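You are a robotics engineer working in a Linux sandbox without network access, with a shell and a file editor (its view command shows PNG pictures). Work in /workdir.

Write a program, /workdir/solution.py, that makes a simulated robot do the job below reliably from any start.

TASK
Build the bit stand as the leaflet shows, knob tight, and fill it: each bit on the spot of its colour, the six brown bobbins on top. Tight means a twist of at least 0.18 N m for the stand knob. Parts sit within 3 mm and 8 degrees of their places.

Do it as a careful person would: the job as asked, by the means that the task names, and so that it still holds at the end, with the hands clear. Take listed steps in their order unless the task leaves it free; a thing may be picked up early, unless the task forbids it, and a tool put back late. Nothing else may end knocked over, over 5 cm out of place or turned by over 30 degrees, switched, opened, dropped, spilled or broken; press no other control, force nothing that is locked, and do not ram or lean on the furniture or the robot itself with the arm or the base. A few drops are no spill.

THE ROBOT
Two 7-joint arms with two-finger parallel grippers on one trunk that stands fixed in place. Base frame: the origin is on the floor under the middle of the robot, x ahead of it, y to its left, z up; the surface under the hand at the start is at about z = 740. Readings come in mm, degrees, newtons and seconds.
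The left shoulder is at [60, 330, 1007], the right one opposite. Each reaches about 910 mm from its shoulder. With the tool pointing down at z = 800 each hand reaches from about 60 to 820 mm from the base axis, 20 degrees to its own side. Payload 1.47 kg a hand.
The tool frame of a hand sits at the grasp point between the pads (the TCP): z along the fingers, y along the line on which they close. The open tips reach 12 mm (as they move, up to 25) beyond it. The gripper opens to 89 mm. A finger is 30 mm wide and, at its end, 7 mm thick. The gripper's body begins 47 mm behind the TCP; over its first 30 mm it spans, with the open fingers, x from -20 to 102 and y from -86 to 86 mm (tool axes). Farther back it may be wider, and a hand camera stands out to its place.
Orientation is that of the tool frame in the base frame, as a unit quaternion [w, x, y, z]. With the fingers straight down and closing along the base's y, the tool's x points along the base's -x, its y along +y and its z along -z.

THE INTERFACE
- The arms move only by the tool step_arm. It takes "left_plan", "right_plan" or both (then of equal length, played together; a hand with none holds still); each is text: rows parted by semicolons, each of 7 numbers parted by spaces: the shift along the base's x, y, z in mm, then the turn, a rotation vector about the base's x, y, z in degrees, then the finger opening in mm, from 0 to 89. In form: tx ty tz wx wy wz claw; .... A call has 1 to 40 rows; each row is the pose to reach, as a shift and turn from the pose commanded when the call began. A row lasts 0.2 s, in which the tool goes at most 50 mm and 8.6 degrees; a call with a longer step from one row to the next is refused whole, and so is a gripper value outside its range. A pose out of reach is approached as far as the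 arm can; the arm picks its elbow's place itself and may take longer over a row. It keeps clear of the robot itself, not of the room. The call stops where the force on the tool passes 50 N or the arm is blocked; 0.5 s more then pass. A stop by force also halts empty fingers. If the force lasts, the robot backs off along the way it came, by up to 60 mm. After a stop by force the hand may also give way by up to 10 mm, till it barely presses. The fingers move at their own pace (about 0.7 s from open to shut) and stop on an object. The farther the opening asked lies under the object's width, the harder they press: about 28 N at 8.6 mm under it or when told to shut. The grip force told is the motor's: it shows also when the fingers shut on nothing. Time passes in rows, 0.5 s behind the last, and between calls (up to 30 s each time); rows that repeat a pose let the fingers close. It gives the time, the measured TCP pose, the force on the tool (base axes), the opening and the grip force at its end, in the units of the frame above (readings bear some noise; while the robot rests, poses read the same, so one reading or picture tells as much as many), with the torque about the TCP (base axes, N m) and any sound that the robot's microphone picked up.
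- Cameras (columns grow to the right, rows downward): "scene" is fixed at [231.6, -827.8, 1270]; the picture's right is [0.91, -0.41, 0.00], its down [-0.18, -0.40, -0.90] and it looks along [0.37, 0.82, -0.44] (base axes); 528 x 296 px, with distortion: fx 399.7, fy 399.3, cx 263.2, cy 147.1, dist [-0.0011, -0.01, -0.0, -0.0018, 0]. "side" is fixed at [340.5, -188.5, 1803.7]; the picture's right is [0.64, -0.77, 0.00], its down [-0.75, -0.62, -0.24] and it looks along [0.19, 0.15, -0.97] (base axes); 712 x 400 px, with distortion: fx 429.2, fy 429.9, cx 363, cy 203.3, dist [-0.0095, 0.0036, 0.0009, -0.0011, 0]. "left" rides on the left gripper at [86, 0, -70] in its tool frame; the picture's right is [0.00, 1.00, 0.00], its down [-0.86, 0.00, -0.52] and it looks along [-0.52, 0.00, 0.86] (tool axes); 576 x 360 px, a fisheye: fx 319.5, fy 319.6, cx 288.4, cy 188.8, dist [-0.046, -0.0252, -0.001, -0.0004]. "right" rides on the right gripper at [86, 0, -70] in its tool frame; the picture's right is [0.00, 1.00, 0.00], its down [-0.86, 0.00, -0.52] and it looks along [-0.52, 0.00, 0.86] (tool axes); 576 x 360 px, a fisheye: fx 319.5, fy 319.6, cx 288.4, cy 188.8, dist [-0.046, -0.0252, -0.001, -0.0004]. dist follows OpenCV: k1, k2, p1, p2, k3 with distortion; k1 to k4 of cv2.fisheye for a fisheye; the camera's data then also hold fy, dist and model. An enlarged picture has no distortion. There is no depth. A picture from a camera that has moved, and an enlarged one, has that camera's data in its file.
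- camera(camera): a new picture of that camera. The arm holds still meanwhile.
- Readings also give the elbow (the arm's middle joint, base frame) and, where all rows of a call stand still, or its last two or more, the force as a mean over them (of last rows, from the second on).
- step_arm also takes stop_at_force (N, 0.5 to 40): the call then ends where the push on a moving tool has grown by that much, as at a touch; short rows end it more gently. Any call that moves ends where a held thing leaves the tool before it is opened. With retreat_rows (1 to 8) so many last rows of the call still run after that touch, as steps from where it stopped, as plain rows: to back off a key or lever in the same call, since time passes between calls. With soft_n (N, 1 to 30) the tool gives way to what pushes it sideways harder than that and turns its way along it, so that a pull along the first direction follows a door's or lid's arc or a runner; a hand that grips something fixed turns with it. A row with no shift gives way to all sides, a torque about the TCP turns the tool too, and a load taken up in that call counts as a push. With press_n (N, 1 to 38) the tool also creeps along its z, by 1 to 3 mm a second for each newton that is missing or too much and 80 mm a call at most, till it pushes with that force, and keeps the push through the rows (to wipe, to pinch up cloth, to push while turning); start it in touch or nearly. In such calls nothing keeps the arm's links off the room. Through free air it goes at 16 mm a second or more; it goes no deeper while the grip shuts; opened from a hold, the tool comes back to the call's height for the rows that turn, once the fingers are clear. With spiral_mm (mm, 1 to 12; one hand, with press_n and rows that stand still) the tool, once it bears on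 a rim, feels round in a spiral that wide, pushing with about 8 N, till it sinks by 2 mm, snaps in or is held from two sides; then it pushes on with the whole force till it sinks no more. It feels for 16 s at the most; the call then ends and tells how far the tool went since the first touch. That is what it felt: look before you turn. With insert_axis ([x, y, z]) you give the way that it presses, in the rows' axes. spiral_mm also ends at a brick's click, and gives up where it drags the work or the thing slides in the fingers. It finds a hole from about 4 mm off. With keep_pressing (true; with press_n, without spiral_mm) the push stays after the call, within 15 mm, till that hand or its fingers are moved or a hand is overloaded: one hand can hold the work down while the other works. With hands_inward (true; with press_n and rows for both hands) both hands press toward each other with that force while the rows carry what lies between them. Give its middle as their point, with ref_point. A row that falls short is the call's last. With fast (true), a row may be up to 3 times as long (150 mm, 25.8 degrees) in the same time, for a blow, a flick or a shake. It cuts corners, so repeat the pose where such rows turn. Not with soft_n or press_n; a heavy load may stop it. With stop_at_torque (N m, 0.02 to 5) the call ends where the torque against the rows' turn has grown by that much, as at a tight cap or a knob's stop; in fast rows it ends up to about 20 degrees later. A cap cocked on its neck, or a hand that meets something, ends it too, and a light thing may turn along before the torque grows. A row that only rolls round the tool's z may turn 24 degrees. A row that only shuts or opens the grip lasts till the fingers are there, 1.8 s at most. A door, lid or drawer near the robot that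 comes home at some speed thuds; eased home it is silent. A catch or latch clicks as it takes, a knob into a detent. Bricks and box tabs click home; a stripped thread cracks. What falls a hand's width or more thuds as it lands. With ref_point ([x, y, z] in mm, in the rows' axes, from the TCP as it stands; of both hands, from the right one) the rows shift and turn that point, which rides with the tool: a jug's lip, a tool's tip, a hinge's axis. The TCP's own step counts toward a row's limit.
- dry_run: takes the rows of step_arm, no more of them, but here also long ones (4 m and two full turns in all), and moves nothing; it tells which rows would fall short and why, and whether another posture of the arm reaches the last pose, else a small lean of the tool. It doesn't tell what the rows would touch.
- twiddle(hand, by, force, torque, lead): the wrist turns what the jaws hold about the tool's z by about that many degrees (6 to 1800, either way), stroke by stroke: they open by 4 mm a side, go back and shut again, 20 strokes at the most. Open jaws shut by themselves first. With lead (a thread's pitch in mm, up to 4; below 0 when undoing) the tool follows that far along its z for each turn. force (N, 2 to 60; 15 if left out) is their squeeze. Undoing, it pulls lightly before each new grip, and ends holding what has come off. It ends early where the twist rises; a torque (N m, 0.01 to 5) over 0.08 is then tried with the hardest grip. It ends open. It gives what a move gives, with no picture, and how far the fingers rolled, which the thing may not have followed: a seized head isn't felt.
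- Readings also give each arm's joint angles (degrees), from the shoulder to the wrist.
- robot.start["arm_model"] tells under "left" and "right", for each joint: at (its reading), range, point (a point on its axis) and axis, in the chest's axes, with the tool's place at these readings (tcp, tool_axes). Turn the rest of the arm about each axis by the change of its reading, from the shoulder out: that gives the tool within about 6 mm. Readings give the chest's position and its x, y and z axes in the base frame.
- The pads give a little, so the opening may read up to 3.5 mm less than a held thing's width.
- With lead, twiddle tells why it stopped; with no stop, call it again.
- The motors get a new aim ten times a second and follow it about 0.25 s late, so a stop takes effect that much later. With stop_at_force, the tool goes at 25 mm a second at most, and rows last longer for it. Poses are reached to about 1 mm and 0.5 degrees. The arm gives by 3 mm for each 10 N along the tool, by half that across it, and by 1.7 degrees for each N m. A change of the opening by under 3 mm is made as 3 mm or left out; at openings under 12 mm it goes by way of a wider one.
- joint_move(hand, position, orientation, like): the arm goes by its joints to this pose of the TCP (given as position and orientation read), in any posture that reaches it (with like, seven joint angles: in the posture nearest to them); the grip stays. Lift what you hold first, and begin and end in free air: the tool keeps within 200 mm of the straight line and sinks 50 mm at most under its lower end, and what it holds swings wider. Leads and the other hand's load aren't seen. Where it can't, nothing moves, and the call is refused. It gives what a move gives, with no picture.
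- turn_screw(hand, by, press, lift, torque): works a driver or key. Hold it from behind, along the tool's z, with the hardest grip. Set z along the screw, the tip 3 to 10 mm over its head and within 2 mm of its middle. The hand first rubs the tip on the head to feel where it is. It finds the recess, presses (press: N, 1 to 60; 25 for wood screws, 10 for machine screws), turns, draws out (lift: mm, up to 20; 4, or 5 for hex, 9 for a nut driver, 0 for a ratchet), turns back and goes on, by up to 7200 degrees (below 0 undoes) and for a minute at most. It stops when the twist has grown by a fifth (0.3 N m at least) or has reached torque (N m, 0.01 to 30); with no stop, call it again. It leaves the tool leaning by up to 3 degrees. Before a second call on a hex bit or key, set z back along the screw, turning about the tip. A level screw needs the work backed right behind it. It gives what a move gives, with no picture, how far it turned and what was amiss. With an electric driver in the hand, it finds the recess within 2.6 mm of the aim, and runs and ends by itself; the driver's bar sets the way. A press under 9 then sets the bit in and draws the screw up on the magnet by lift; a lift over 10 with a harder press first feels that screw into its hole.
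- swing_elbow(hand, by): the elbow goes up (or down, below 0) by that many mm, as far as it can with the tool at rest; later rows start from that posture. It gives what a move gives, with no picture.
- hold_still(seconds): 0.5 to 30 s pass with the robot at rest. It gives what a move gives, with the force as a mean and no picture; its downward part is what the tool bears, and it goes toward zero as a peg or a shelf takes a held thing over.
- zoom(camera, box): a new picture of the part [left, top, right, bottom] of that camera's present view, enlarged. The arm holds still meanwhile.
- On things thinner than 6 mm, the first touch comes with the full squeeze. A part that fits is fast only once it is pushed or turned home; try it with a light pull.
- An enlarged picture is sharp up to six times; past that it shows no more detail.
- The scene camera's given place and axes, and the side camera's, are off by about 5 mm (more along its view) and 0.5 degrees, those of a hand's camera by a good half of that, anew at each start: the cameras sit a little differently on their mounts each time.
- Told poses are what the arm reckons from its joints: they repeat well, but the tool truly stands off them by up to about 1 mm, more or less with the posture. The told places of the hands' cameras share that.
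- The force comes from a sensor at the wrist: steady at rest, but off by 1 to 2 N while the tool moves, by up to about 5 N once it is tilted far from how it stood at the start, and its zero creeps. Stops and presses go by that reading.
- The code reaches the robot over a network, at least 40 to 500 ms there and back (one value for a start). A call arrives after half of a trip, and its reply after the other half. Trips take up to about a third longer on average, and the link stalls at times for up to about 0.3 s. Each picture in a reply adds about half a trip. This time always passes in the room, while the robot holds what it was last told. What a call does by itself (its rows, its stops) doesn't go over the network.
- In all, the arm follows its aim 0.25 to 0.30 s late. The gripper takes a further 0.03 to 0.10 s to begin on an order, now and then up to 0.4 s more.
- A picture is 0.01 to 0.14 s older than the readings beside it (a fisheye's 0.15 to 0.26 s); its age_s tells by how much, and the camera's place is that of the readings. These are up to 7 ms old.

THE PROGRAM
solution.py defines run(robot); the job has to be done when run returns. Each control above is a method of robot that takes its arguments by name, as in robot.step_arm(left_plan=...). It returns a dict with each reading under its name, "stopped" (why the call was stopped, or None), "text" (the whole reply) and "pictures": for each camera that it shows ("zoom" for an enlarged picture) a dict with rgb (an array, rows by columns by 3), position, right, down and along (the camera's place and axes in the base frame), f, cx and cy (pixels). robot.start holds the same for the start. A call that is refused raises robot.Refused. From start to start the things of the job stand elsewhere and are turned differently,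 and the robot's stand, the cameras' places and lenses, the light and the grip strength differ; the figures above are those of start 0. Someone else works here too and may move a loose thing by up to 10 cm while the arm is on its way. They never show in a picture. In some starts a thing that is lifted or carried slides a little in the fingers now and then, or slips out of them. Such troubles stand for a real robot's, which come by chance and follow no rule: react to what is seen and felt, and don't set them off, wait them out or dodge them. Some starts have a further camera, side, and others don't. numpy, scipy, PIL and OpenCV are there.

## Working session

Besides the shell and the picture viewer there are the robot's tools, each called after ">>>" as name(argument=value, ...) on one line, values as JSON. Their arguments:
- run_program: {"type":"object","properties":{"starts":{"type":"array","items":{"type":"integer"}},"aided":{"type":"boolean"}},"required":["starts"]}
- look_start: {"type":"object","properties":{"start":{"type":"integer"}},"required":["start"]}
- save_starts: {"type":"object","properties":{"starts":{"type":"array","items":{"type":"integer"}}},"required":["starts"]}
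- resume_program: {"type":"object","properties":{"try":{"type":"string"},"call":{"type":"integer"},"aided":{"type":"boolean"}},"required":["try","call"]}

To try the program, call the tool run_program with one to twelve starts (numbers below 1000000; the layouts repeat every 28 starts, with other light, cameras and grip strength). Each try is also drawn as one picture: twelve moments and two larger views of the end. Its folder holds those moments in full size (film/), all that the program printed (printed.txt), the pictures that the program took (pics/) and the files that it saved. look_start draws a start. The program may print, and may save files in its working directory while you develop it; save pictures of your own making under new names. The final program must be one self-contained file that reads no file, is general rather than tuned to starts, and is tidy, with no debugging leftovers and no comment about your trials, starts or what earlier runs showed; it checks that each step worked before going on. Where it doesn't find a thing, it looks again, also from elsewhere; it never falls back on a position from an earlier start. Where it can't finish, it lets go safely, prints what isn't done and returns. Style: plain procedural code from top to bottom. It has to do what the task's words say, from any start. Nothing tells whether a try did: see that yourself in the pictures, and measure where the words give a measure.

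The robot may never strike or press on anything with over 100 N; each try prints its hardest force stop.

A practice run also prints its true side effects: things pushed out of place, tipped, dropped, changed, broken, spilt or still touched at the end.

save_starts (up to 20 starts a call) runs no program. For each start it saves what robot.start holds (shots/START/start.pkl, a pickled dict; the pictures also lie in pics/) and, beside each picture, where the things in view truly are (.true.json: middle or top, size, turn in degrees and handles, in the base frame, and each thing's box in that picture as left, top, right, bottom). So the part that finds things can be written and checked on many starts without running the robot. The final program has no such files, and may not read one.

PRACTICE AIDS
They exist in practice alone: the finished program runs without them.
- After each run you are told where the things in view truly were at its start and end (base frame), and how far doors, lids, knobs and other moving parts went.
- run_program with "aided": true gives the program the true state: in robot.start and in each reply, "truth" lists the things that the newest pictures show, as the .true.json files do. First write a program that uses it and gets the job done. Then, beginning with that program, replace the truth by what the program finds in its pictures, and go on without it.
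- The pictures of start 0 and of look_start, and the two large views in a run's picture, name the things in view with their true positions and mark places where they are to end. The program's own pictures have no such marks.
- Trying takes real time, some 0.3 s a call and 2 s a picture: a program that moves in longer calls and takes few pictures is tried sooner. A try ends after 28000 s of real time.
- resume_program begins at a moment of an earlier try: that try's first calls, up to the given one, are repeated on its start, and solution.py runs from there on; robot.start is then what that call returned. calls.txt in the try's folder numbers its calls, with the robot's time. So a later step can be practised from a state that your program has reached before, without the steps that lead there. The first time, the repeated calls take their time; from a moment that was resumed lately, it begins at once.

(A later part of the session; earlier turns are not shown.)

>>> run_program(starts=[0,1,2,3,4,6,7,8,9,10,11,13])

```text
start 0: the program ran to its end; ended at 2069 s after 1019 calls; force stops 0; side effects: none; picture: runs/021_start0/film.png
truly, at the start (base frame, mm): bit stand base middle [615.0, -40.0, 809.0], turned -90.0 degrees; barrel stone middle [554.0, 76.0, 757.0], turned 167.0 degrees; bullet stone middle [590.0, 103.0, 759.0], turned -130.0 degrees; ball stone middle [751.0, 193.0, 754.0], turned -73.0 degrees; cup stone middle [734.0, -34.0, 755.0], turned -76.0 degrees; saucer stone middle [683.0, 159.0, 760.0], turned -172.0 degrees; felt cone middle [725.0, 283.0, 756.0], turned 85.0 degrees; rubber point middle [758.0, 103.0, 755.0], turned -151.0 degrees; bristle wheel middle [624.0, 259.0, 763.0], turned -147.0 degrees; flap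 wheel middle [578.0, 304.0, 758.0], turned 150.0 degrees; buffing wheel middle [720.0, 142.0, 760.0], turned 78.0 degrees; turned spacer middle [534.0, -290.0, 764.0], turned -26.0 degrees; upper tier middle [493.0, -209.0, 778.0], turned 89.0 degrees; sanding bobbin middle [621.0, 104.0, 759.0], turned 147.0 degrees; sanding bobbin middle [589.0, -175.0, 755.0], turned 33.0 degrees; sanding bobbin middle [686.0, -279.0, 755.0], turned 21.0 degrees
truly, at the end (base frame, mm): bit stand base middle [617.0, -42.0, 809.0], turned -90.0 degrees; barrel stone middle [550.0, -42.0, 792.0], turned 75.0 degrees; bullet stone middle [564.0, -81.0, 794.0], turned 33.0 degrees; ball stone middle [596.0, -105.0, 792.0], turned 61.0 degrees; cup stone middle [637.0, -105.0, 791.0], turned 90.0 degrees; saucer stone middle [670.0, -81.0, 790.0], turned 115.0 degrees; felt cone middle [683.0, -42.0, 794.0], turned 33.0 degrees; rubber point middle [670.0, -3.0, 793.0], turned -43.0 degrees; bristle wheel middle [636.0, 21.0, 791.0], turned -61.0 degrees; flap wheel middle [596.0, 20.0, 791.0], turned 30.0 degrees; buffing wheel middle [563.0, -4.0, 790.0], turned -62.0 degrees; turned spacer middle [617.0, -42.0, 785.0], turned -49.0 degrees; upper tier middle [617.0, -42.0, 829.0], turned 95.0 degrees; sanding bobbin middle [597.0, -15.0, 833.0], turned 58.0 degrees; sanding bobbin middle [583.0, -45.0, 833.0], turned 82.0 degrees; sanding bobbin middle [631.0, -12.0, 833.0], turned -26.0 degrees

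start 1: the program ran to its end; ended at 2242 s after 1111 calls; force stops 0; side effects: none; picture: runs/021_start1/film.png
truly, at the start (base frame, mm): bit stand base middle [576.0, -32.0, 809.0], turned -176.0 degrees; barrel stone middle [729.0, 25.0, 757.0], turned 14.0 degrees; bullet stone middle [693.0, -121.0, 755.0], turned 172.0 degrees; ball stone middle [584.0, 283.0, 757.0], turned 34.0 degrees; cup stone middle [722.0, 99.0, 754.0], turned 34.0 degrees; saucer stone middle [687.0, 177.0, 760.0], turned -98.0 degrees; felt cone middle [656.0, 284.0, 756.0], turned 3.0 degrees; rubber point middle [572.0, 140.0, 776.0], turned -89.0 degrees; bristle wheel middle [691.0, 222.0, 759.0], turned 107.0 degrees; flap wheel middle [694.0, 259.0, 758.0], turned -15.0 degrees; buffing wheel middle [736.0, -136.0, 760.0], turned 59.0 degrees; turned spacer middle [493.0, -306.0, 764.0], turned 130.0 degrees; upper tier middle [473.0, -208.0, 778.0], turned 164.0 degrees; sanding bobbin middle [581.0, -253.0, 755.0], turned 177.0 degrees; sanding bobbin middle [608.0, -217.0, 755.0], turned -55.0 degrees; sanding bobbin middle [725.0, -398.0, 755.0], turned -103.0 degrees
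truly, at the end (base frame, mm): bit stand base middle [576.0, -34.0, 809.0], turned -175.0 degrees; barrel stone middle [570.0, 32.0, 791.0], turned 62.0 degrees; bullet stone middle [533.0, 16.0, 794.0], turned -74.0 degrees; ball stone middle [512.0, -19.0, 792.0], turned 33.0 degrees; cup stone middle [515.0, -60.0, 791.0], turned 121.0 degrees; saucer stone middle [543.0, -90.0, 791.0], turned 33.0 degrees; felt cone middle [581.0, -100.0, 794.0], turned -159.0 degrees; rubber point middle [619.0, -84.0, 793.0], turned -71.0 degrees; bristle wheel middle [640.0, -49.0, 790.0], turned 132.0 degrees; flap wheel middle [637.0, -9.0, 791.0], turned -21.0 degrees; buffing wheel middle [610.0, 22.0, 790.0], turned 122.0 degrees; turned spacer middle [576.0, -34.0, 785.0], turned -114.0 degrees; upper tier middle [576.0, -34.0, 829.0], turned 125.0 degrees; sanding bobbin middle [545.0, -20.0, 833.0], turned 31.0 degrees; sanding bobbin middle [548.0, -54.0, 833.0], turned 107.0 degrees; sanding bobbin middle [572.0, 0.0, 833.0], turned 24.0 degrees

start 2: the program ran to its end; ended at 1081 s after 573 calls; force stops 0; side effects: none; picture: runs/021_start2/film.png
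truly, at the start (base frame, mm): bit stand base middle [620.0, -40.0, 809.0], turned -90.0 degrees; barrel stone middle [689.0, 116.0, 757.0], turned 14.0 degrees; bullet stone middle [745.0, -25.0, 755.0], turned 89.0 degrees; ball stone middle [616.0, 270.0, 758.0], turned -169.0 degrees; cup stone middle [592.0, 95.0, 774.0], turned -90.0 degrees; saucer stone middle [744.0, 98.0, 760.0], turned -87.0 degrees; felt cone middle [750.0, 202.0, 756.0], turned -152.0 degrees; rubber point middle [557.0, 168.0, 755.0], turned -72.0 degrees; bristle wheel middle [710.0, 217.0, 759.0], turned -66.0 degrees; flap wheel middle [585.0, 305.0, 758.0], turned -174.0 degrees; buffing wheel middle [718.0, 149.0, 760.0], turned -88.0 degrees; turned spacer middle [491.0, -310.0, 764.0], turned -163.0 degrees; upper tier middle [520.0, -220.0, 778.0], turned 107.0 degrees; sanding bobbin middle [684.0, -155.0, 755.0], turned -178.0 degrees; sanding bobbin middle [731.0, -163.0, 755.0], turned 168.0 degrees; sanding bobbin middle [741.0, -323.0, 755.0], turned -6.0 degrees
truly, at the end (base frame, mm): bit stand base middle [620.0, -40.0, 809.0], turned -90.0 degrees; barrel stone middle [554.0, -39.0, 792.0], turned -180.0 degrees; bullet stone middle [567.0, -78.0, 794.0], turned 86.0 degrees; ball stone middle [600.0, -102.0, 792.0], turned 67.0 degrees; cup stone middle [640.0, -102.0, 791.0], turned 40.0 degrees; saucer stone middle [674.0, -78.0, 790.0], turned 141.0 degrees; felt cone middle [644.0, -67.0, 777.0], turned 94.0 degrees; rubber point middle [673.0, -1.0, 793.0], turned -138.0 degrees; bristle wheel middle [641.0, 24.0, 791.0], turned -22.0 degrees; flap wheel middle [599.0, 24.0, 791.0], turned 26.0 degrees; buffing wheel middle [566.0, 0.0, 791.0], turned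 64.0 degrees; turned spacer middle [491.0, -310.0, 764.0], turned -163.0 degrees; upper tier middle [520.0, -220.0, 778.0], turned 107.0 degrees; sanding bobbin middle [684.0, -155.0, 755.0], turned -178.0 degrees; sanding bobbin middle [731.0, -163.0, 755.0], turned 168.0 degrees; sanding bobbin middle [741.0, -323.0, 755.0], turned -6.0 degrees

start 3: the program ran to its end; ended at 2634 s after 1325 calls; force stops 0; side effects: none; picture: runs/021_start3/film.png
truly, at the start (base frame, mm): bit stand base middle [620.0, -40.0, 809.0], turned -90.0 degrees; barrel stone middle [669.0, 170.0, 761.0], turned -49.0 degrees; bullet stone middle [747.0, 56.0, 755.0], turned -58.0 degrees; ball stone middle [604.0, 286.0, 756.0], turned 115.0 degrees; cup stone middle [771.0, 157.0, 762.0], turned 86.0 degrees; saucer stone middle [586.0, 146.0, 759.0], turned 103.0 degrees; felt cone middle [680.0, 282.0, 755.0], turned -68.0 degrees; rubber point middle [603.0, 104.0, 759.0], turned -148.0 degrees; bristle wheel middle [718.0, 328.0, 759.0], turned 83.0 degrees; flap wheel middle [639.0, 321.0, 758.0], turned 159.0 degrees; buffing wheel middle [601.0, -185.0, 756.0], turned -159.0 degrees; turned spacer middle [523.0, -277.0, 764.0], turned 116.0 degrees; upper tier middle [451.0, -114.0, 776.0], turned -68.0 degrees; sanding bobbin middle [752.0, 113.0, 755.0], turned 14.0 degrees; sanding bobbin middle [760.0, -206.0, 755.0], turned 57.0 degrees; sanding bobbin middle [675.0, -309.0, 755.0], turned -33.0 degrees
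truly, at the end (base frame, mm): bit stand base middle [622.0, -41.0, 809.0], turned -90.0 degrees; barrel stone middle [555.0, -40.0, 792.0], turned 102.0 degrees; bullet stone middle [569.0, -80.0, 794.0], turned 98.0 degrees; ball stone middle [601.0, -104.0, 792.0], turned 58.0 degrees; cup stone middle [642.0, -103.0, 791.0], turned 177.0 degrees; saucer stone middle [675.0, -80.0, 790.0], turned 123.0 degrees; felt cone middle [688.0, -41.0, 794.0], turned -34.0 degrees; rubber point middle [675.0, -2.0, 793.0], turned 22.0 degrees; bristle wheel middle [643.0, 21.0, 791.0], turned -35.0 degrees; flap wheel middle [601.0, 23.0, 791.0], turned -58.0 degrees; buffing wheel middle [569.0, -2.0, 790.0], turned -54.0 degrees; turned spacer middle [622.0, -41.0, 785.0], turned 170.0 degrees; upper tier middle [622.0, -41.0, 829.0], turned 30.0 degrees; sanding bobbin middle [639.0, -11.0, 833.0], turned -22.0 degrees; sanding bobbin middle [639.0, -70.0, 833.0], turned -118.0 degrees; sanding bobbin middle [605.0, -70.0, 833.0], turned 155.0 degrees

start 4: the program ran to its end; ended at 2379 s after 1138 calls; force stops 0; side effects: none; picture: runs/021_start4/film.png
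truly, at the start (base frame, mm): bit stand base middle [620.0, -40.0, 809.0], turned -90.0 degrees; barrel stone middle [627.0, 165.0, 761.0], turned -143.0 degrees; bullet stone middle [554.0, 136.0, 755.0], turned 177.0 degrees; ball stone middle [620.0, 210.0, 758.0], turned 79.0 degrees; cup stone middle [678.0, 155.0, 754.0], turned 163.0 degrees; saucer stone middle [719.0, 113.0, 760.0], turned 63.0 degrees; felt cone middle [742.0, 201.0, 756.0], turned -53.0 degrees; rubber point middle [742.0, 69.0, 755.0], turned -153.0 degrees; bristle wheel middle [654.0, 304.0, 759.0], turned -150.0 degrees; flap wheel middle [717.0, 288.0, 758.0], turned -178.0 degrees; buffing wheel middle [750.0, -30.0, 760.0], turned 25.0 degrees; turned spacer middle [520.0, -303.0, 764.0], turned -118.0 degrees; upper tier middle [523.0, -203.0, 778.0], turned -157.0 degrees; sanding bobbin middle [762.0, -189.0, 755.0], turned -124.0 degrees; sanding bobbin middle [730.0, -143.0, 755.0], turned 92.0 degrees; sanding bobbin middle [766.0, -355.0, 755.0], turned 4.0 degrees
truly, at the end (base frame, mm): bit stand base middle [621.0, -41.0, 809.0], turned -90.0 degrees; barrel stone middle [555.0, -41.0, 791.0], turned 67.0 degrees; bullet stone middle [568.0, -80.0, 794.0], turned -49.0 degrees; ball stone middle [601.0, -104.0, 792.0], turned 94.0 degrees; cup stone middle [642.0, -104.0, 791.0], turned 76.0 degrees; saucer stone middle [675.0, -80.0, 790.0], turned 146.0 degrees; felt cone middle [687.0, -41.0, 794.0], turned 32.0 degrees; rubber point middle [675.0, -3.0, 793.0], turned -37.0 degrees; bristle wheel middle [641.0, 22.0, 791.0], turned -58.0 degrees; flap wheel middle [601.0, 21.0, 791.0], turned -62.0 degrees; buffing wheel middle [568.0, -3.0, 791.0], turned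 64.0 degrees; turned spacer middle [622.0, -41.0, 785.0], turned 62.0 degrees; upper tier middle [621.0, -41.0, 829.0], turned 150.0 degrees; sanding bobbin middle [655.0, -41.0, 833.0], turned -154.0 degrees; sanding bobbin middle [608.0, -16.0, 833.0], turned 31.0 degrees; sanding bobbin middle [639.0, -12.0, 833.0], turned 45.0 degrees

start 6: the program ran to its end; ended at 4130 s after 2161 calls; force stops 0; side effects: none; picture: runs/021_start6/film.png
truly, at the start (base frame, mm): bit stand base middle [620.0, -40.0, 809.0], turned -90.0 degrees; barrel stone middle [746.0, 166.0, 757.0], turned -58.0 degrees; bullet stone middle [556.0, 129.0, 755.0], turned 162.0 degrees; ball stone middle [684.0, 185.0, 754.0], turned 174.0 degrees; cup stone middle [739.0, 38.0, 754.0], turned 43.0 degrees; saucer stone middle [721.0, 92.0, 760.0], turned 13.0 degrees; felt cone middle [642.0, 188.0, 760.0], turned 144.0 degrees; rubber point middle [758.0, -63.0, 755.0], turned 1.0 degrees; bristle wheel middle [606.0, 329.0, 759.0], turned -116.0 degrees; flap wheel middle [646.0, 325.0, 758.0], turned -113.0 degrees; buffing wheel middle [669.0, 99.0, 760.0], turned 83.0 degrees; turned spacer middle [560.0, -310.0, 764.0], turned -90.0 degrees; upper tier middle [470.0, -223.0, 778.0], turned 170.0 degrees; sanding bobbin middle [625.0, -236.0, 755.0], turned -2.0 degrees; sanding bobbin middle [734.0, 1.0, 755.0], turned -53.0 degrees; sanding bobbin middle [761.0, -291.0, 755.0], turned -98.0 degrees
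truly, at the end (base frame, mm): bit stand base middle [622.0, -41.0, 809.0], turned -90.0 degrees; barrel stone middle [556.0, -41.0, 791.0], turned 103.0 degrees; bullet stone middle [568.0, -80.0, 794.0], turned 74.0 degrees; ball stone middle [601.0, -104.0, 792.0], turned 57.0 degrees; cup stone middle [642.0, -103.0, 791.0], turned 114.0 degrees; saucer stone middle [675.0, -79.0, 790.0], turned 142.0 degrees; felt cone middle [688.0, -41.0, 794.0], turned 3.0 degrees; rubber point middle [675.0, -2.0, 793.0], turned -143.0 degrees; bristle wheel middle [641.0, 22.0, 791.0], turned -59.0 degrees; flap wheel middle [601.0, 22.0, 791.0], turned -54.0 degrees; buffing wheel middle [567.0, -2.0, 791.0], turned -64.0 degrees; turned spacer middle [621.0, -41.0, 785.0], turned 43.0 degrees; upper tier middle [621.0, -40.0, 829.0], turned 145.0 degrees; sanding bobbin middle [607.0, -9.0, 833.0], turned 59.0 degrees; sanding bobbin middle [655.0, -44.0, 833.0], turned -12.0 degrees; sanding bobbin middle [632.0, -16.0, 818.0], turned 27.0 degrees

start 7: the program ran to its end; ended at 2306 s after 1267 calls; force stops 0; side effects: none; picture: runs/021_start7/film.png
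truly, at the start (base frame, mm): bit stand base middle [620.0, -40.0, 809.0], turned -90.0 degrees; barrel stone middle [643.0, 56.0, 757.0], turned 86.0 degrees; bullet stone middle [685.0, 94.0, 755.0], turned -10.0 degrees; ball stone middle [728.0, 318.0, 754.0], turned -40.0 degrees; cup stone middle [573.0, -168.0, 754.0], turned 157.0 degrees; saucer stone middle [557.0, 134.0, 760.0], turned 24.0 degrees; felt cone middle [728.0, 265.0, 756.0], turned -152.0 degrees; rubber point middle [642.0, -151.0, 755.0], turned -89.0 degrees; bristle wheel middle [581.0, 311.0, 759.0], turned 75.0 degrees; flap wheel middle [678.0, 217.0, 758.0], turned 66.0 degrees; buffing wheel middle [738.0, 66.0, 760.0], turned 20.0 degrees; turned spacer middle [503.0, -315.0, 764.0], turned -54.0 degrees; upper tier middle [453.0, -218.0, 776.0], turned 119.0 degrees; sanding bobbin middle [761.0, -168.0, 755.0], turned -135.0 degrees; sanding bobbin middle [731.0, -89.0, 755.0], turned 109.0 degrees; sanding bobbin middle [778.0, -333.0, 761.0], turned -98.0 degrees
truly, at the end (base frame, mm): bit stand base middle [620.0, -40.0, 809.0], turned -90.0 degrees; barrel stone middle [553.0, -39.0, 792.0], turned -148.0 degrees; bullet stone middle [567.0, -79.0, 794.0], turned 98.0 degrees; ball stone middle [600.0, -103.0, 792.0], turned 100.0 degrees; cup stone middle [641.0, -103.0, 791.0], turned 85.0 degrees; saucer stone middle [489.0, 14.0, 769.0], turned -157.0 degrees; felt cone middle [728.0, 265.0, 756.0], turned -152.0 degrees; rubber point middle [642.0, -151.0, 755.0], turned -89.0 degrees; bristle wheel middle [581.0, 311.0, 759.0], turned 75.0 degrees; flap wheel middle [678.0, 217.0, 758.0], turned 66.0 degrees; buffing wheel middle [738.0, 66.0, 760.0], turned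 20.0 degrees; turned spacer middle [503.0, -315.0, 764.0], turned -54.0 degrees; upper tier middle [453.0, -218.0, 776.0], turned 119.0 degrees; sanding bobbin middle [761.0, -168.0, 755.0], turned -135.0 degrees; sanding bobbin middle [732.0, -89.0, 755.0], turned 109.0 degrees; sanding bobbin middle [778.0, -333.0, 761.0], turned -98.0 degrees

start 8: the program ran to its end; ended at 1131 s after 598 calls; force stops 0; side effects: none; picture: runs/021_start8/film.png
truly, at the start (base frame, mm): bit stand base middle [620.0, -40.0, 809.0], turned -90.0 degrees; barrel stone middle [759.0, 108.0, 757.0], turned 142.0 degrees; bullet stone middle [555.0, 109.0, 755.0], turned 45.0 degrees; ball stone middle [713.0, 207.0, 754.0], turned -132.0 degrees; cup stone middle [741.0, -138.0, 754.0], turned 154.0 degrees; saucer stone middle [688.0, 127.0, 760.0], turned 21.0 degrees; felt cone middle [728.0, 248.0, 756.0], turned -21.0 degrees; rubber point middle [591.0, 167.0, 759.0], turned -29.0 degrees; bristle wheel middle [620.0, 233.0, 763.0], turned -180.0 degrees; flap wheel middle [669.0, 315.0, 758.0], turned 85.0 degrees; buffing wheel middle [698.0, 86.0, 760.0], turned 156.0 degrees; turned spacer middle [506.0, -312.0, 764.0], turned -65.0 degrees; upper tier middle [555.0, -210.0, 778.0], turned -90.0 degrees; sanding bobbin middle [614.0, 72.0, 755.0], turned 47.0 degrees; sanding bobbin middle [737.0, -93.0, 755.0], turned 164.0 degrees; sanding bobbin middle [781.0, -297.0, 761.0], turned 113.0 degrees
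truly, at the end (base frame, mm): bit stand base middle [620.0, -40.0, 809.0], turned -90.0 degrees; barrel stone middle [554.0, -40.0, 791.0], turned 72.0 degrees; bullet stone middle [567.0, -79.0, 794.0], turned 104.0 degrees; ball stone middle [600.0, -103.0, 792.0], turned 93.0 degrees; cup stone middle [640.0, -103.0, 791.0], turned 120.0 degrees; saucer stone middle [673.0, -79.0, 790.0], turned 146.0 degrees; felt cone middle [728.0, 248.0, 756.0], turned -21.0 degrees; rubber point middle [591.0, 167.0, 759.0], turned -29.0 degrees; bristle wheel middle [641.0, 23.0, 791.0], turned -55.0 degrees; flap wheel middle [600.0, 23.0, 791.0], turned -27.0 degrees; buffing wheel middle [567.0, -1.0, 791.0], turned -33.0 degrees; turned spacer middle [506.0, -312.0, 764.0], turned -65.0 degrees; upper tier middle [555.0, -210.0, 778.0], turned -90.0 degrees; sanding bobbin middle [614.0, 72.0, 755.0], turned 47.0 degrees; sanding bobbin middle [737.0, -93.0, 755.0], turned 161.0 degrees; sanding bobbin middle [781.0, -297.0, 761.0], turned 113.0 degrees

start 9: the program ran to its end; ended at 1850 s after 917 calls; force stops 0; side effects: none; picture: runs/021_start9/film.png
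truly, at the start (base frame, mm): bit stand base middle [574.0, 10.0, 809.0], turned 7.0 degrees; barrel stone middle [682.0, 234.0, 757.0], turned 121.0 degrees; bullet stone middle [592.0, 231.0, 777.0], turned -90.0 degrees; ball stone middle [740.0, 282.0, 754.0], turned 19.0 degrees; cup stone middle [686.0, 188.0, 754.0], turned 172.0 degrees; saucer stone middle [622.0, 153.0, 764.0], turned 150.0 degrees; felt cone middle [646.0, 384.0, 756.0], turned -36.0 degrees; rubber point middle [765.0, 218.0, 755.0], turned -97.0 degrees; bristle wheel middle [734.0, 240.0, 759.0], turned -95.0 degrees; flap wheel middle [683.0, 359.0, 758.0], turned -126.0 degrees; buffing wheel middle [725.0, 156.0, 760.0], turned -58.0 degrees; turned spacer middle [539.0, -262.0, 764.0], turned -42.0 degrees; upper tier middle [555.0, -160.0, 778.0], turned -90.0 degrees; sanding bobbin middle [764.0, -169.0, 755.0], turned 28.0 degrees; sanding bobbin middle [757.0, -111.0, 755.0], turned 178.0 degrees; sanding bobbin middle [692.0, -308.0, 755.0], turned -75.0 degrees
truly, at the end (base frame, mm): bit stand base middle [575.0, 9.0, 809.0], turned 7.0 degrees; barrel stone middle [583.0, -56.0, 791.0], turned -150.0 degrees; bullet stone middle [620.0, -39.0, 794.0], turned -174.0 degrees; ball stone middle [640.0, -3.0, 792.0], turned -152.0 degrees; cup stone middle [635.0, 37.0, 791.0], turned -32.0 degrees; saucer stone middle [607.0, 67.0, 790.0], turned -64.0 degrees; felt cone middle [568.0, 74.0, 794.0], turned 54.0 degrees; rubber point middle [530.0, 57.0, 794.0], turned -76.0 degrees; bristle wheel middle [510.0, 22.0, 790.0], turned 66.0 degrees; flap wheel middle [516.0, -19.0, 791.0], turned 75.0 degrees; buffing wheel middle [543.0, -48.0, 791.0], turned 103.0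 degrees; turned spacer middle [576.0, 9.0, 785.0], turned 56.0 degrees; upper tier middle [575.0, 9.0, 829.0], turned -54.0 degrees; sanding bobbin middle [578.0, -25.0, 833.0], turned -128.0 degrees; sanding bobbin middle [758.0, -111.0, 755.0], turned 178.0 degrees; sanding bobbin middle [602.0, 30.0, 833.0], turned -26.0 degrees

start 10: the program ran to its end; ended at 2238 s after 1146 calls; force stops 0; side effects: none; picture: runs/021_start10/film.png
truly, at the start (base frame, mm): bit stand base middle [620.0, -40.0, 809.0], turned -90.0 degrees; barrel stone middle [590.0, 167.0, 761.0], turned 69.0 degrees; bullet stone middle [742.0, 142.0, 755.0], turned -149.0 degrees; ball stone middle [704.0, 260.0, 754.0], turned -3.0 degrees; cup stone middle [768.0, 19.0, 753.0], turned -95.0 degrees; saucer stone middle [685.0, 145.0, 760.0], turned -83.0 degrees; felt cone middle [690.0, 212.0, 756.0], turned 127.0 degrees; rubber point middle [685.0, -154.0, 755.0], turned -50.0 degrees; bristle wheel middle [583.0, 232.0, 763.0], turned 143.0 degrees; flap wheel middle [735.0, 296.0, 758.0], turned 179.0 degrees; buffing wheel middle [663.0, 112.0, 760.0], turned 86.0 degrees; turned spacer middle [560.0, -310.0, 764.0], turned -90.0 degrees; upper tier middle [487.0, -214.0, 778.0], turned 152.0 degrees; sanding bobbin middle [696.0, -195.0, 759.0], turned 5.0 degrees; sanding bobbin middle [581.0, -237.0, 755.0], turned 80.0 degrees; sanding bobbin middle [703.0, -400.0, 755.0], turned 146.0 degrees
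truly, at the end (base frame, mm): bit stand base middle [620.0, -41.0, 809.0], turned -90.0 degrees; barrel stone middle [555.0, -41.0, 791.0], turned 67.0 degrees; bullet stone middle [567.0, -79.0, 794.0], turned 56.0 degrees; ball stone middle [600.0, -103.0, 792.0], turned 67.0 degrees; cup stone middle [640.0, -104.0, 791.0], turned 124.0 degrees; saucer stone middle [674.0, -80.0, 790.0], turned 91.0 degrees; felt cone middle [685.0, -41.0, 794.0], turned -1.0 degrees; rubber point middle [674.0, -2.0, 793.0], turned -162.0 degrees; bristle wheel middle [641.0, 22.0, 790.0], turned -52.0 degrees; flap wheel middle [600.0, 22.0, 791.0], turned -66.0 degrees; buffing wheel middle [567.0, -2.0, 790.0], turned -34.0 degrees; turned spacer middle [620.0, -41.0, 785.0], turned -60.0 degrees; upper tier middle [620.0, -41.0, 829.0], turned -152.0 degrees; sanding bobbin middle [586.0, -40.0, 833.0], turned 99.0 degrees; sanding bobbin middle [604.0, -10.0, 833.0], turned 158.0 degrees; sanding bobbin middle [638.0, -12.0, 833.0], turned 35.0 degrees

start 11: the program ran to its end; ended at 2683 s after 1477 calls; force stops 0; side effects: none; picture: runs/021_start11/film.png
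truly, at the start (base frame, mm): bit stand base middle [620.0, 10.0, 809.0], turned -90.0 degrees; barrel stone middle [721.0, 180.0, 757.0], turned 141.0 degrees; bullet stone middle [693.0, 138.0, 755.0], turned -16.0 degrees; ball stone middle [744.0, 323.0, 754.0], turned 141.0 degrees; cup stone middle [606.0, 180.0, 758.0], turned -33.0 degrees; saucer stone middle [552.0, 216.0, 756.0], turned 64.0 degrees; felt cone middle [628.0, 285.0, 760.0], turned -10.0 degrees; rubber point middle [602.0, 230.0, 759.0], turned 147.0 degrees; bristle wheel middle [717.0, 370.0, 759.0], turned -151.0 degrees; flap wheel middle [614.0, 357.0, 758.0], turned -80.0 degrees; buffing wheel middle [748.0, 127.0, 760.0], turned -167.0 degrees; turned spacer middle [513.0, -238.0, 764.0], turned -64.0 degrees; upper tier middle [555.0, -160.0, 778.0], turned -90.0 degrees; sanding bobbin middle [739.0, -151.0, 755.0], turned -17.0 degrees; sanding bobbin middle [634.0, -88.0, 755.0], turned 125.0 degrees; sanding bobbin middle [749.0, -261.0, 755.0], turned 128.0 degrees
truly, at the end (base frame, mm): bit stand base middle [622.0, 9.0, 809.0], turned -90.0 degrees; barrel stone middle [556.0, 8.0, 791.0], turned 76.0 degrees; bullet stone middle [569.0, -30.0, 794.0], turned 96.0 degrees; ball stone middle [602.0, -54.0, 792.0], turned 94.0 degrees; cup stone middle [643.0, -54.0, 791.0], turned -138.0 degrees; saucer stone middle [675.0, -29.0, 790.0], turned 173.0 degrees; felt cone middle [688.0, 9.0, 794.0], turned -7.0 degrees; rubber point middle [676.0, 48.0, 794.0], turned -14.0 degrees; bristle wheel middle [642.0, 72.0, 790.0], turned -58.0 degrees; flap wheel middle [602.0, 72.0, 791.0], turned -69.0 degrees; buffing wheel middle [569.0, 47.0, 791.0], turned -59.0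 degrees; turned spacer middle [622.0, 9.0, 785.0], turned -15.0 degrees; upper tier middle [622.0, 9.0, 829.0], turned -94.0 degrees; sanding bobbin middle [741.0, -151.0, 755.0], turned -17.0 degrees; sanding bobbin middle [635.0, -89.0, 755.0], turned 125.0 degrees; sanding bobbin middle [608.0, 39.0, 833.0], turned 31.0 degrees

start 13: the program ran to its end; ended at 2539 s after 1265 calls; force stops 0; side effects: none; picture: runs/021_start13/film.png
truly, at the start (base frame, mm): bit stand base middle [670.0, 10.0, 809.0], turned -90.0 degrees; barrel stone middle [596.0, 198.0, 757.0], turned 178.0 degrees; bullet stone middle [732.0, 140.0, 755.0], turned -31.0 degrees; ball stone middle [740.0, 294.0, 754.0], turned 139.0 degrees; cup stone middle [691.0, 208.0, 758.0], turned -56.0 degrees; saucer stone middle [778.0, 201.0, 760.0], turned -91.0 degrees; felt cone middle [660.0, 307.0, 760.0], turned -59.0 degrees; rubber point middle [785.0, 66.0, 755.0], turned 93.0 degrees; bristle wheel middle [739.0, 233.0, 756.0], turned -80.0 degrees; flap wheel middle [686.0, 363.0, 758.0], turned 164.0 degrees; buffing wheel middle [766.0, 160.0, 760.0], turned -154.0 degrees; turned spacer middle [610.0, -260.0, 764.0], turned -90.0 degrees; upper tier middle [504.0, -174.0, 777.0], turned 121.0 degrees; sanding bobbin middle [673.0, -113.0, 755.0], turned 71.0 degrees; sanding bobbin middle [800.0, -152.0, 755.0], turned 112.0 degrees; sanding bobbin middle [766.0, -325.0, 755.0], turned -133.0 degrees
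truly, at the end (base frame, mm): bit stand base middle [669.0, 12.0, 809.0], turned -88.0 degrees; barrel stone middle [603.0, 8.0, 792.0], turned -65.0 degrees; bullet stone middle [617.0, -29.0, 794.0], turned 64.0 degrees; ball stone middle [651.0, -52.0, 792.0], turned 50.0 degrees; cup stone middle [691.0, -51.0, 791.0], turned 117.0 degrees; saucer stone middle [723.0, -24.0, 790.0], turned 129.0 degrees; felt cone middle [735.0, 14.0, 794.0], turned 38.0 degrees; rubber point middle [721.0, 52.0, 793.0], turned 4.0 degrees; bristle wheel middle [687.0, 74.0, 791.0], turned -68.0 degrees; flap wheel middle [662.0, 138.0, 758.0], turned -3.0 degrees; buffing wheel middle [613.0, 49.0, 791.0], turned -56.0 degrees; turned spacer middle [669.0, 12.0, 785.0], turned 91.0 degrees; upper tier middle [669.0, 12.0, 829.0], turned -95.0 degrees; sanding bobbin middle [649.0, -16.0, 833.0], turned 125.0 degrees; sanding bobbin middle [702.0, 10.0, 833.0], turned -151.0 degrees; sanding bobbin middle [688.0, 40.0, 833.0], turned -39.0 degrees
```

```bash
cd /workdir && python ov.py 21 | cut -c1-260; cat ov.py; cat lg.py; cat mm.py
```

```text
021_start0  grey@67@90 green@126@150 blue@189 orange@224 pink@262 purple@300@325 red@360@384 yellow@422 black@458 white@495@519 spacer@554 tier@594 knob@635 brown@699@722@759@783@818@842@882@906@943@979 END calls 1017 real 2574 cpu 86 

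021_start1  grey@67 [grey bit is not right in its place]@108@145 green@182@206 blue@241@265 orange@301 pink@337@362 purple@400@425 red@463@487 [part slipped out of the fingers]@507 yellow@565@589 black@625 white@660 spacer@697 tier@734 knob@775 brown@839@874@8

021_start2  grey@67 green@103 blue@141 orange@177@202 pink@243@267 purple@315 red@362@386 yellow@425 black@480 white@519 [part slipped out of the fingers]@542 [white part is hemmed in]@562 [list index out of range] END calls 568 real 1252 cpu 60 

021_start3  grey@67@91 green@130@160 blue@201@225 orange@260@287 pink@323 purple@360 red@399@423 yellow@477@527 black@563@587 white@624 spacer@659 tier@724 knob@765 brown@829@852@889@913 [brown bobbin is not right in its place]@975@998@1033@1064@1102@1143@1167

021_start4  grey@67@91 green@129 blue@165@189 orange@234 pink@269 purple@305@330 red@373@397 yellow@435@459 black@498 white@535 spacer@574 tier@619 [tier part is not where it was]@633 knob@682 brown@749@772@811 [part slipped out of the fingers]@833@877@916@940

021_start6  grey@67@90 green@131@155 blue@193 orange@229 pink@266 purple@301@325 red@362@386 yellow@423@447 black@483 [black bit does not go into its socket]@569 [black part is not where it was]@583 white@633@657 [white bit is not right in its place]@701 space

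021_start7  grey@67@91 [right arm was stopped on its way]@114 [no loose grey part is in sight]@195 [no loose grey part is in sight] green@262@286 blue@326 orange@361@385 pink@424@437 [pink part is not to be seen in the fingers]@462@488 grey@525 [no loose grey 

021_start8  [the base is not where it was] grey@123@146 green@183@207 blue@246 orange@281@305 pink@341@365 purple@403 red@438@462@486 yellow@525 black@563 [list index out of range] END calls 596 real 1233 cpu 64 

021_start9  grey@67 green@102 blue@137@161 orange@199 pink@234@258 purple@296@320 red@357@381 yellow@416 black@452 white@488 spacer@524 tier@566 knob@603@628@655 brown@720@744@782@806@845@870@906 [list index out of range] END calls 913 real 2443 cpu 79 

021_start10  grey@67 green@105 blue@143 orange@197 pink@233@257 purple@294@318 red@355@379 yellow@415 black@450@474 white@514@538 spacer@602 tier@639 knob@681 [part slipped out of the fingers]@698@728 brown@792@828@852@887@923@947 [part slipped out of the fing

021_start11  grey@67 green@103 [no loose green part is in sight]@203 [no loose green part is in sight]@300 [no loose green part is in sight] blue@399@422 orange@458@482 pink@517@541 green@578 [no loose green part is in sight]@676 [no loose green part is in sig

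021_start13  grey@67@90 green@129 blue@167@191 orange@229@253 pink@292 purple@328 red@363@387 yellow@453 black@498@522 white@558@583 [white bit is not right in its place]@629 spacer@635 tier@674 [part slipped out of the fingers]@694 knob@747 brown@812@837 [rig

"ov.py run [starts]: one-line-per-job overview"
import sys,glob,re
for d in sorted(glob.glob(f'/workdir/runs/{sys.argv[1].zfill(3)}_start*'),key=lambda d:int(d.split('start')[1].split('_')[0])):
    if sys.argv[2:] and d.split('start')[1] not in sys.argv[2:]: continue
    o=''; tb=False; last=None
    for l in open(d+'/log.txt'):
        l=l.rstrip()
        m=re.match(r'=== (\w+).* call (\d+)',l)
        if m: o+=(f' {m[1]}' if m[1]!=last else '')+f'@{m[2]}'; last=m[1]
        elif l.startswith('Traceback'): tb=True
        elif l.startswith('END'): o+=' '+l
        elif l and not l.startswith((' ','TRY','not done')) and not l.startswith('During') and not (tb and l.startswith('main.')): o+=' ['+re.sub(r'^\w+( bit| bobbin)?: (the )?','',l)[:70]+']'
    print(d.split('/')[-1],o,'\n')
"lg.py run_start lo hi : compact log between calls"
import sys,glob,re
d=sorted(glob.glob(f'/workdir/runs/{sys.argv[1].split("_")[0].zfill(3)}_start{sys.argv[1].split("_")[1]}*'))[0]
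rs=[tuple(map(int,a.split('-'))) for a in sys.argv[2:]]; n=0
for l in open(d+'/log.txt'):
    m=re.match(r'\s+#(\d+)',l)
    if m: n=int(m[1])
    if any(a<=n<=b for a,b in rs):
        l=re.sub(r'\w+ joints allow.*?\]','',l); l=re.sub(r'; the commanded pose is now.*','',l); l=re.sub(r'\s+',' ',l).replace('[ ','[').replace('step_arm','sa').replace('joint_move','jm').replace('stop_at_force','saf').replace('stopped in row','row').replace('the force on the tool changed by as much as was asked','touch')
        l=re.sub(r'\((left|right) hand\)','',l)
        print(l[:260])
"mm.py run_start n1 n2 ... : montage of dbg pictures (prefix match or a-b range) -> tmp/m.png"
import sys,glob,os,cv2,numpy as np
d=sorted(glob.glob(f'/workdir/runs/{sys.argv[1].split("_")[0].zfill(3)}_start{sys.argv[1].split("_")[1]}*'))[0]
fs=sorted(glob.glob(d+'/dbg/*.jpg')); sel=[]; W=int(os.environ.get('W',320)); 
for a in sys.argv[2:]:
    name=None
    if ':' in a: a,name=a.split(':')
    lo,hi=map(int,a.split('-')) if '-' in a else (int(a),int(a))
    sel+=[f for f in fs if lo<=int(os.path.basename(f)[:4])<=hi and (not name or name in os.path.basename(f))]
cols=min(len(sel),1280//W); rows=-(-len(sel)//cols); M=np.zeros((rows*W,cols*W,3),np.uint8)
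for k,f in enumerate(sel):
    im=cv2.imread(f); s=W/max(im.shape[:2]); im=cv2.resize(im,None,fx=s,fy=s,interpolation=cv2.INTER_AREA if s<1 else cv2.INTER_CUBIC)[:W,:W]
    y,x=k//cols*W,k%cols*W; M[y:y+im.shape[0],x:x+im.shape[1]]=im; cv2.putText(M,os.path.basename(f)[:-4],(x+3,y+13),0,0.45,(0,255,255),1)
cv2.imwrite('/workdir/tmp/m.png',M); print(len(sel))
```

```bash
cd /workdir && python ov.py 21 1 3 4 6 7 10 11 13; grep -A12 Traceback runs/021_start2/log.txt | tail -8; grep -A12 Traceback runs/021_start8/log.txt | tail -8;  grep -A12 Traceback runs/021_start9/log.txt | tail -8
```

```text
021_start1  grey@67 [grey bit is not right in its place]@108@145 green@182@206 blue@241@265 orange@301 pink@337@362 purple@400@425 red@463@487 [part slipped out of the fingers]@507 yellow@565@589 black@625 white@660 spacer@697 tier@734 knob@775 brown@839@874@898@935@972@1011@1047@1071 END calls 1110 real 2741 cpu 94 

021_start3  grey@67@91 green@130@160 blue@201@225 orange@260@287 pink@323 purple@360 red@399@423 yellow@477@527 black@563@587 white@624 spacer@659 tier@724 knob@765 brown@829@852@889@913 [brown bobbin is not right in its place]@975@998@1033@1064@1102@1143@1167@1205 [brown part is hemmed in]@1237 [brown part is hemmed in]@1243 [brown part is hemmed in]@1249 [brown part is hemmed in]@1255 [brown part is hemmed in]@1261 [brown part is hemmed in]@1267 [brown part is hemmed in]@1273 [brown part is hemmed in]@1279 [brown part is hemmed in]@1285 [brown part is hemmed in]@1291 [brown part is hemmed in]@1297 [brown part is hemmed in]@1303 [brown part is hemmed in]@1309 [brown part is hemmed in] END calls 1316 real 3060 cpu 166 

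021_start4  grey@67@91 green@129 blue@165@189 orange@234 pink@269 purple@305@330 red@373@397 yellow@435@459 black@498 white@535 spacer@574 tier@619 [tier part is not where it was]@633 knob@682 brown@749@772@811 [part slipped out of the fingers]@833@877@916@940@986@1010@1034@1058@1096 END calls 1135 real 2855 cpu 96 

021_start6  grey@67@90 green@131@155 blue@193 orange@229 pink@266 purple@301@325 red@362@386 yellow@423@447 black@483 [black bit does not go into its socket]@569 [black part is not where it was]@583 white@633@657 [white bit is not right in its place]@701 spacer@707 [spacer is not right in its place]@784 tier@790 knob@828 brown@895@920@958 [brown bobbin is not right in its place]@1013@1048 [left hand did not get where it was sent] [left hand did not get where it was sent] [left hand did not get where it was sent]@1117@1159@1197 [brown bobbin does not go into its socket]@1285@1329@1342@1355 [right arm was stopped on its way]@1380@1416@1454 [no loose brown part is in sight]@1561 [no loose brown part is in sight]@1660 [no loose brown part is in sight]@1708 [no loose brown part is in sight]@1812 [no loose brown part is in sight]@1917 [no loose brown part is in sight]@2016 [no loose brown part is in sight]@2105 [no loose brown part is in sight] [dev.Cut: too many setbacks] END calls 2153 real 4295 cpu 217 

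021_start7  grey@67@91 [right arm was stopped on its way]@114 [no loose grey part is in sight]@195 [no loose grey part is in sight] green@262@286 blue@326 orange@361@385 pink@424@437 [pink part is not to be seen in the fingers]@462@488 grey@525 [no loose grey part is in sight]@629 [no loose grey part is in sight]@703 [no loose grey part is in sight]@758 [no loose grey part is in sight]@821 [no loose grey part is in sight]@902 [no loose grey part is in sight]@990 [no loose grey part is in sight]@1044 [no loose grey part is in sight]@1112 [no loose grey part is in sight]@1185 [no loose grey part is in sight] END calls 1265 real 2438 cpu 316 

021_start10  grey@67 green@105 blue@143 orange@197 pink@233@257 purple@294@318 red@355@379 yellow@415 black@450@474 white@514@538 spacer@602 tier@639 knob@681 [part slipped out of the fingers]@698@728 brown@792@828@852@887@923@947 [part slipped out of the fingers]@968@1018@1042@1080@1105 END calls 1142 real 2810 cpu 92 

021_start11  grey@67 green@103 [no loose green part is in sight]@203 [no loose green part is in sight]@300 [no loose green part is in sight] blue@399@422 orange@458@482 pink@517@541 green@578 [no loose green part is in sight]@676 [no loose green part is in sight]@775 purple@843 red@879 yellow@915@939 black@986 white@1021@1048 spacer@1087 tier@1165 knob@1204 brown@1268@1291@1332@1370@1408@1432@1467 [list index out of range] END calls 1474 real 3230 cpu 218 

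021_start13  grey@67@90 green@129 blue@167@191 orange@229@253 pink@292 purple@328 red@363@387 yellow@453 black@498@522 white@558@583 [white bit is not right in its place]@629 spacer@635 tier@674 [part slipped out of the fingers]@694 knob@747 brown@812@837 [right hand did not get where it was sent] [right hand did not get where it was sent] [right hand did not get where it was sent]@897@942@966@1004@1028@1066 [part slipped out of the fingers]@1093@1129@1153@1191@1215 END calls 1256 real 3019 cpu 105 

    if not do_step([job for job in world.jobs if job.step == step]):
           ~~~~~~~^^^^^^^^^^^^^^^^^^^^^^^^^^^^^^^^^^^^^^^^^^^^^^^^^
  File "/workdir/main.py", line 1924, in do_step
    work_on(job)
    ~~~~~~~^^^^^
  File "/workdir/trial.py", line 63, in work_on
    return w0(job)
  File "/workdir/main.py", line 1876, in work_on
    if not do_step([job for job in world.jobs if job.step == step]):
           ~~~~~~~^^^^^^^^^^^^^^^^^^^^^^^^^^^^^^^^^^^^^^^^^^^^^^^^^
  File "/workdir/main.py", line 1924, in do_step
    work_on(job)
    ~~~~~~~^^^^^
  File "/workdir/trial.py", line 63, in work_on
    return w0(job)
  File "/workdir/main.py", line 1876, in work_on
    if not do_step([job for job in world.jobs if job.step == step]):
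           ~~~~~~~^^^^^^^^^^^^^^^^^^^^^^^^^^^^^^^^^^^^^^^^^^^^^^^^^
  File "/workdir/main.py", line 1924, in do_step
    work_on(job)
    ~~~~~~~^^^^^
  File "/workdir/trial.py", line 63, in work_on
    return w0(job)
  File "/workdir/main.py", line 1876, in work_on
```

```bash
cd /workdir && for s in 2 8 9 11; do grep -A40 Traceback runs/021_start$s/log.txt | grep -v '\^\^' | tail -9 | cut -c1-200; echo; done
```

```text
  File "/workdir/main.py", line 1876, in work_on
    grasp = fitting or plan_shifting(part, resting_places(part, hands))
  File "/workdir/trial.py", line 37, in g
    t=time.time(); r=f(*a,**k);
  File "/workdir/main.py", line 1337, in plan_shifting
    if rated and choices[0][0] > -1:
IndexError: list index out of range

END calls 568 real 1252 cpu 60

  File "/workdir/main.py", line 1876, in work_on
    grasp = fitting or plan_shifting(part, resting_places(part, hands))
  File "/workdir/trial.py", line 37, in g
    t=time.time(); r=f(*a,**k);
  File "/workdir/main.py", line 1337, in plan_shifting
    if rated and choices[0][0] > -1:
IndexError: list index out of range

END calls 596 real 1233 cpu 64

  File "/workdir/main.py", line 1876, in work_on
    grasp = fitting or plan_shifting(part, resting_places(part, hands))
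  File "/workdir/trial.py", line 37, in g
    t=time.time(); r=f(*a,**k);
  File "/workdir/main.py", line 1337, in plan_shifting
    if rated and choices[0][0] > -1:
IndexError: list index out of range

END calls 913 real 2443 cpu 79

  File "/workdir/main.py", line 1876, in work_on
    grasp = fitting or plan_shifting(part, resting_places(part, hands))
  File "/workdir/trial.py", line 37, in g
    t=time.time(); r=f(*a,**k);
  File "/workdir/main.py", line 1337, in plan_shifting
    if rated and choices[0][0] > -1:
IndexError: list index out of range

END calls 1474 real 3230 cpu 218
```

```bash
cd /workdir && python lg.py 21_7 88-135
```

```text
 #88 sa r6 {'saf': 5} t163 p[381.5 117.2 786.9] w22.0 g27.6 F[0.2 0.1 -0.2] M0.0 J[52 29 2 109 -2 42 -64] 
 #89 sa r9 {'saf': 2} t166 p[381.7 117.1 772.1] w22.0 g27.9 F[0.2 0.2 -0.1] M0.0 J[52 31 2 109 -2 40 -64] STOP row 9 : touch; the commanded pose now lies on the row's line, as far along as the tool got 
 #90 sa r3 t167 p[381.6 117.1 772.1] w26.5 g0.0 F[0.2 0. -0.2] M0.0 J[52 31 2 109 -2 40 -64] 
 #91 sa r6 t169 p[381.7 117. 974.2] w26.5 g0.1 F[0.2 -0.1 -0.9] M0.0 J[50 15 4 96 -1 68 -64] 
=== grey bit call 91 t169 real 185 cpu 16 
 #92 jm r t172 p[450. -495.2 1015.3] w26.5 g0.0 F[0.5 0. -0.5] M0.01 J[-31 -5 -5 116 25 79 64] 
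 #93 jm l t174 p[448.9 254.3 1011.2] w88.7 g0.2 F[-0.3 -0.7 -0.2] M-0.01 J[16 -10 0 120 -7 77 85] 
 #94 jm l t176 p[333.7 53.6 977.9] w88.7 g0.0 F[-2.8 -1.8 -1.1] M-0.01 J[62 -10 5 132 -40 75 106] 
 #97 jm l t181 p[357.5 142.7 988.7] w88.7 g0.0 F[0.2 0. -0.1] M0.0 J[30 -19 1 131 2 73 -5] 
 #98 jm l t184 p[393.9 207.3 975.1] w88.7 g0.0 F[2. 1.1 0.7] M-0.21 J[-1 -19 -4 142 44 72 -116] 
 stock 5.4s grey66@388,112,752/0.0 
 plan_fitting 2.2s <kind=grey p=[387.79 111.92 751.77] R=[0.49 -0.87 0.04] score=0.6567538> [[left, right], [right, <kind=grey p=[-9. 0. 14.] R=[-0.42 0. -0.91] lean=25 station=0.00>, [391.8 104.66 766.19], z[-0.43 0.78 -0.46]]] 
 #101 sa r3 t189 p[450.2 -494.9 1015.3] w26.5 g0.1 F[0.1 -0.2 -0.2] M0.0 J[-31 -5 -5 116 25 79 64] 
 #102 jm l t194 p[449.7 495.3 1015.6] w88.7 g0.0 F[0.9 0.7 -0.3] M-0.08 J[-28 -5 -8 116 25 79 64] 
 #103 jm r t198 p[391.6 104.9 974.9] w26.5 g0.2 F[0.1 -0.3 -0.1] M-0.06 J[26 14 6 114 68 71 -124] 
 #104 sa r6 {'saf': 5} t206 p[391.8 104.9 798.1] w26.5 g0.0 F[0.1 -0.1 0.1] M-0.03 J[26 35 8 113 74 62 -144] 
 fit hover_over n[106] d[0.19 0.19 0. ] t[-0.08 -0.05 -0.15] s0.54 
 fit hover_over n[106] d[-0.01 -0.03 0. ] t[-0.09 -0.06 -0.08] s0.54 
 #107 sa r1 t209 p[391.8 104.8 798.4] w26.5 g0.0 F[0. -0.2 0. ] M-0.05 J[26 35 8 114 75 61 -144] 
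 #108 sa r12 {'saf': 3} t212 p[392.3 104.9 766.3] w26.5 g0.1 F[0. 0.1 -0.1] M-0.04 J[27 40 7 112 76 61 -147] 
 #109 sa r3 t213 p[392.2 104.9 766.1] w21.2 g27.9 F[0. 0.2 0. ] M-0.02 J[27 40 7 112 76 61 -147] 
 #110 sa r2 t214 p[391.4 104.5 816.6] w21.2 g27.4 F[0. -0.3 -0.3] M-0.05 J[26 32 7 115 74 62 -142] 
 fit check_grip n[112] d[0.09 -0.07 -0.02] t[3.23 -0.57 0.11] s0.67 
 fit check_grip n[112] d[-0.08 0.29 -1.16] t[2.61 1.43 -0.08] s0.69 
 grip <kind=grey p=[-9.05 0.05 14.09] R=[-0.46 0. -0.89] lean=25 station=0.00 hand=right> 
 #113 sa r6 t218 p[392.3 104.6 974.8] w21.2 g28.1 F[-0.1 0. -0.5] M-0.06 J[25 14 8 115 68 70 -124] 
 #114 jm r t221 p[519.7 36. 981.6] w0.0 g22.9 F[0.9 -1. -0.3] M0.02 J[24 13 6 105 39 54 -7] STOP stopped : the held thing left the tool 
grey bit: the right arm was stopped on its way 
=== grey bit call 114 t221 real 240 cpu 18 
 #115 sa r3 t223 p[518.5 38.1 981.9] w88.7 g0.0 F[0.4 -0.1 -0.2] M0.01 J[24 13 6 106 40 54 -8] 
 #116 jm r t226 p[643.5 -143. 981.4] w88.7 g0.1 F[0.1 0.2 -0.3] M-0.05 J[15 9 1 117 44 25 -37] 
 #119 jm r t230 p[609.6 -61.8 979.8] w88.7 g0.1 F[0.1 -0.2 0. ] M-0.01 J[34 8 -7 119 -36 21 31] 
 seat grey None 
 #122 jm r t234 p[449.6 -495.3 1015.1] w88.7 g0.0 F[0. 0.3 0. ] M-0.02 J[-32 -5 -4 116 25 79 64] 
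 #123 jm l t236 p[451. 31.8 979.6] w88.7 g0.0 F[-1.3 -0.7 -0.8] M0.09 J[32 -14 6 143 -33 19 31] 
 #126 jm l t240 p[500.2 108.2 980.9] w88.7 g0.0 F[0.4 0.1 -0.7] M-0.04 J[31 -13 -6 142 38 21 -35] 
 stock 2.9s pink73@629,58,758/0.0 orange64@684,84,757/0.1 green57@578,-148,761/0.3 
 #129 jm l t248 p[449.9 495.7 1015.2] w88.7 g0.0 F[1.3 0.4 -0.7] M-0.09 J[-31 -5 -5 116 25 79 64] 
 #130 jm r t251 p[647.4 -143.7 980.9] w88.7 g0.1 F[-0.1 0. -0.1] M-0.04 J[8 9 8 117 38 23 -33] 
 #133 jm r t255 p[615.3 -63. 980.8] w88.7 g0.0 F[0.1 -0.1 0. ] M-0.02 J[34 9 -8 117 -38 22 33] 
 stock 1.9s brown79@720,8,756/-0.0 black78@631,-150,756/-0.1 brown75@746,-83,756/-0.0 brown66@751,-156,757/-1.0 
```

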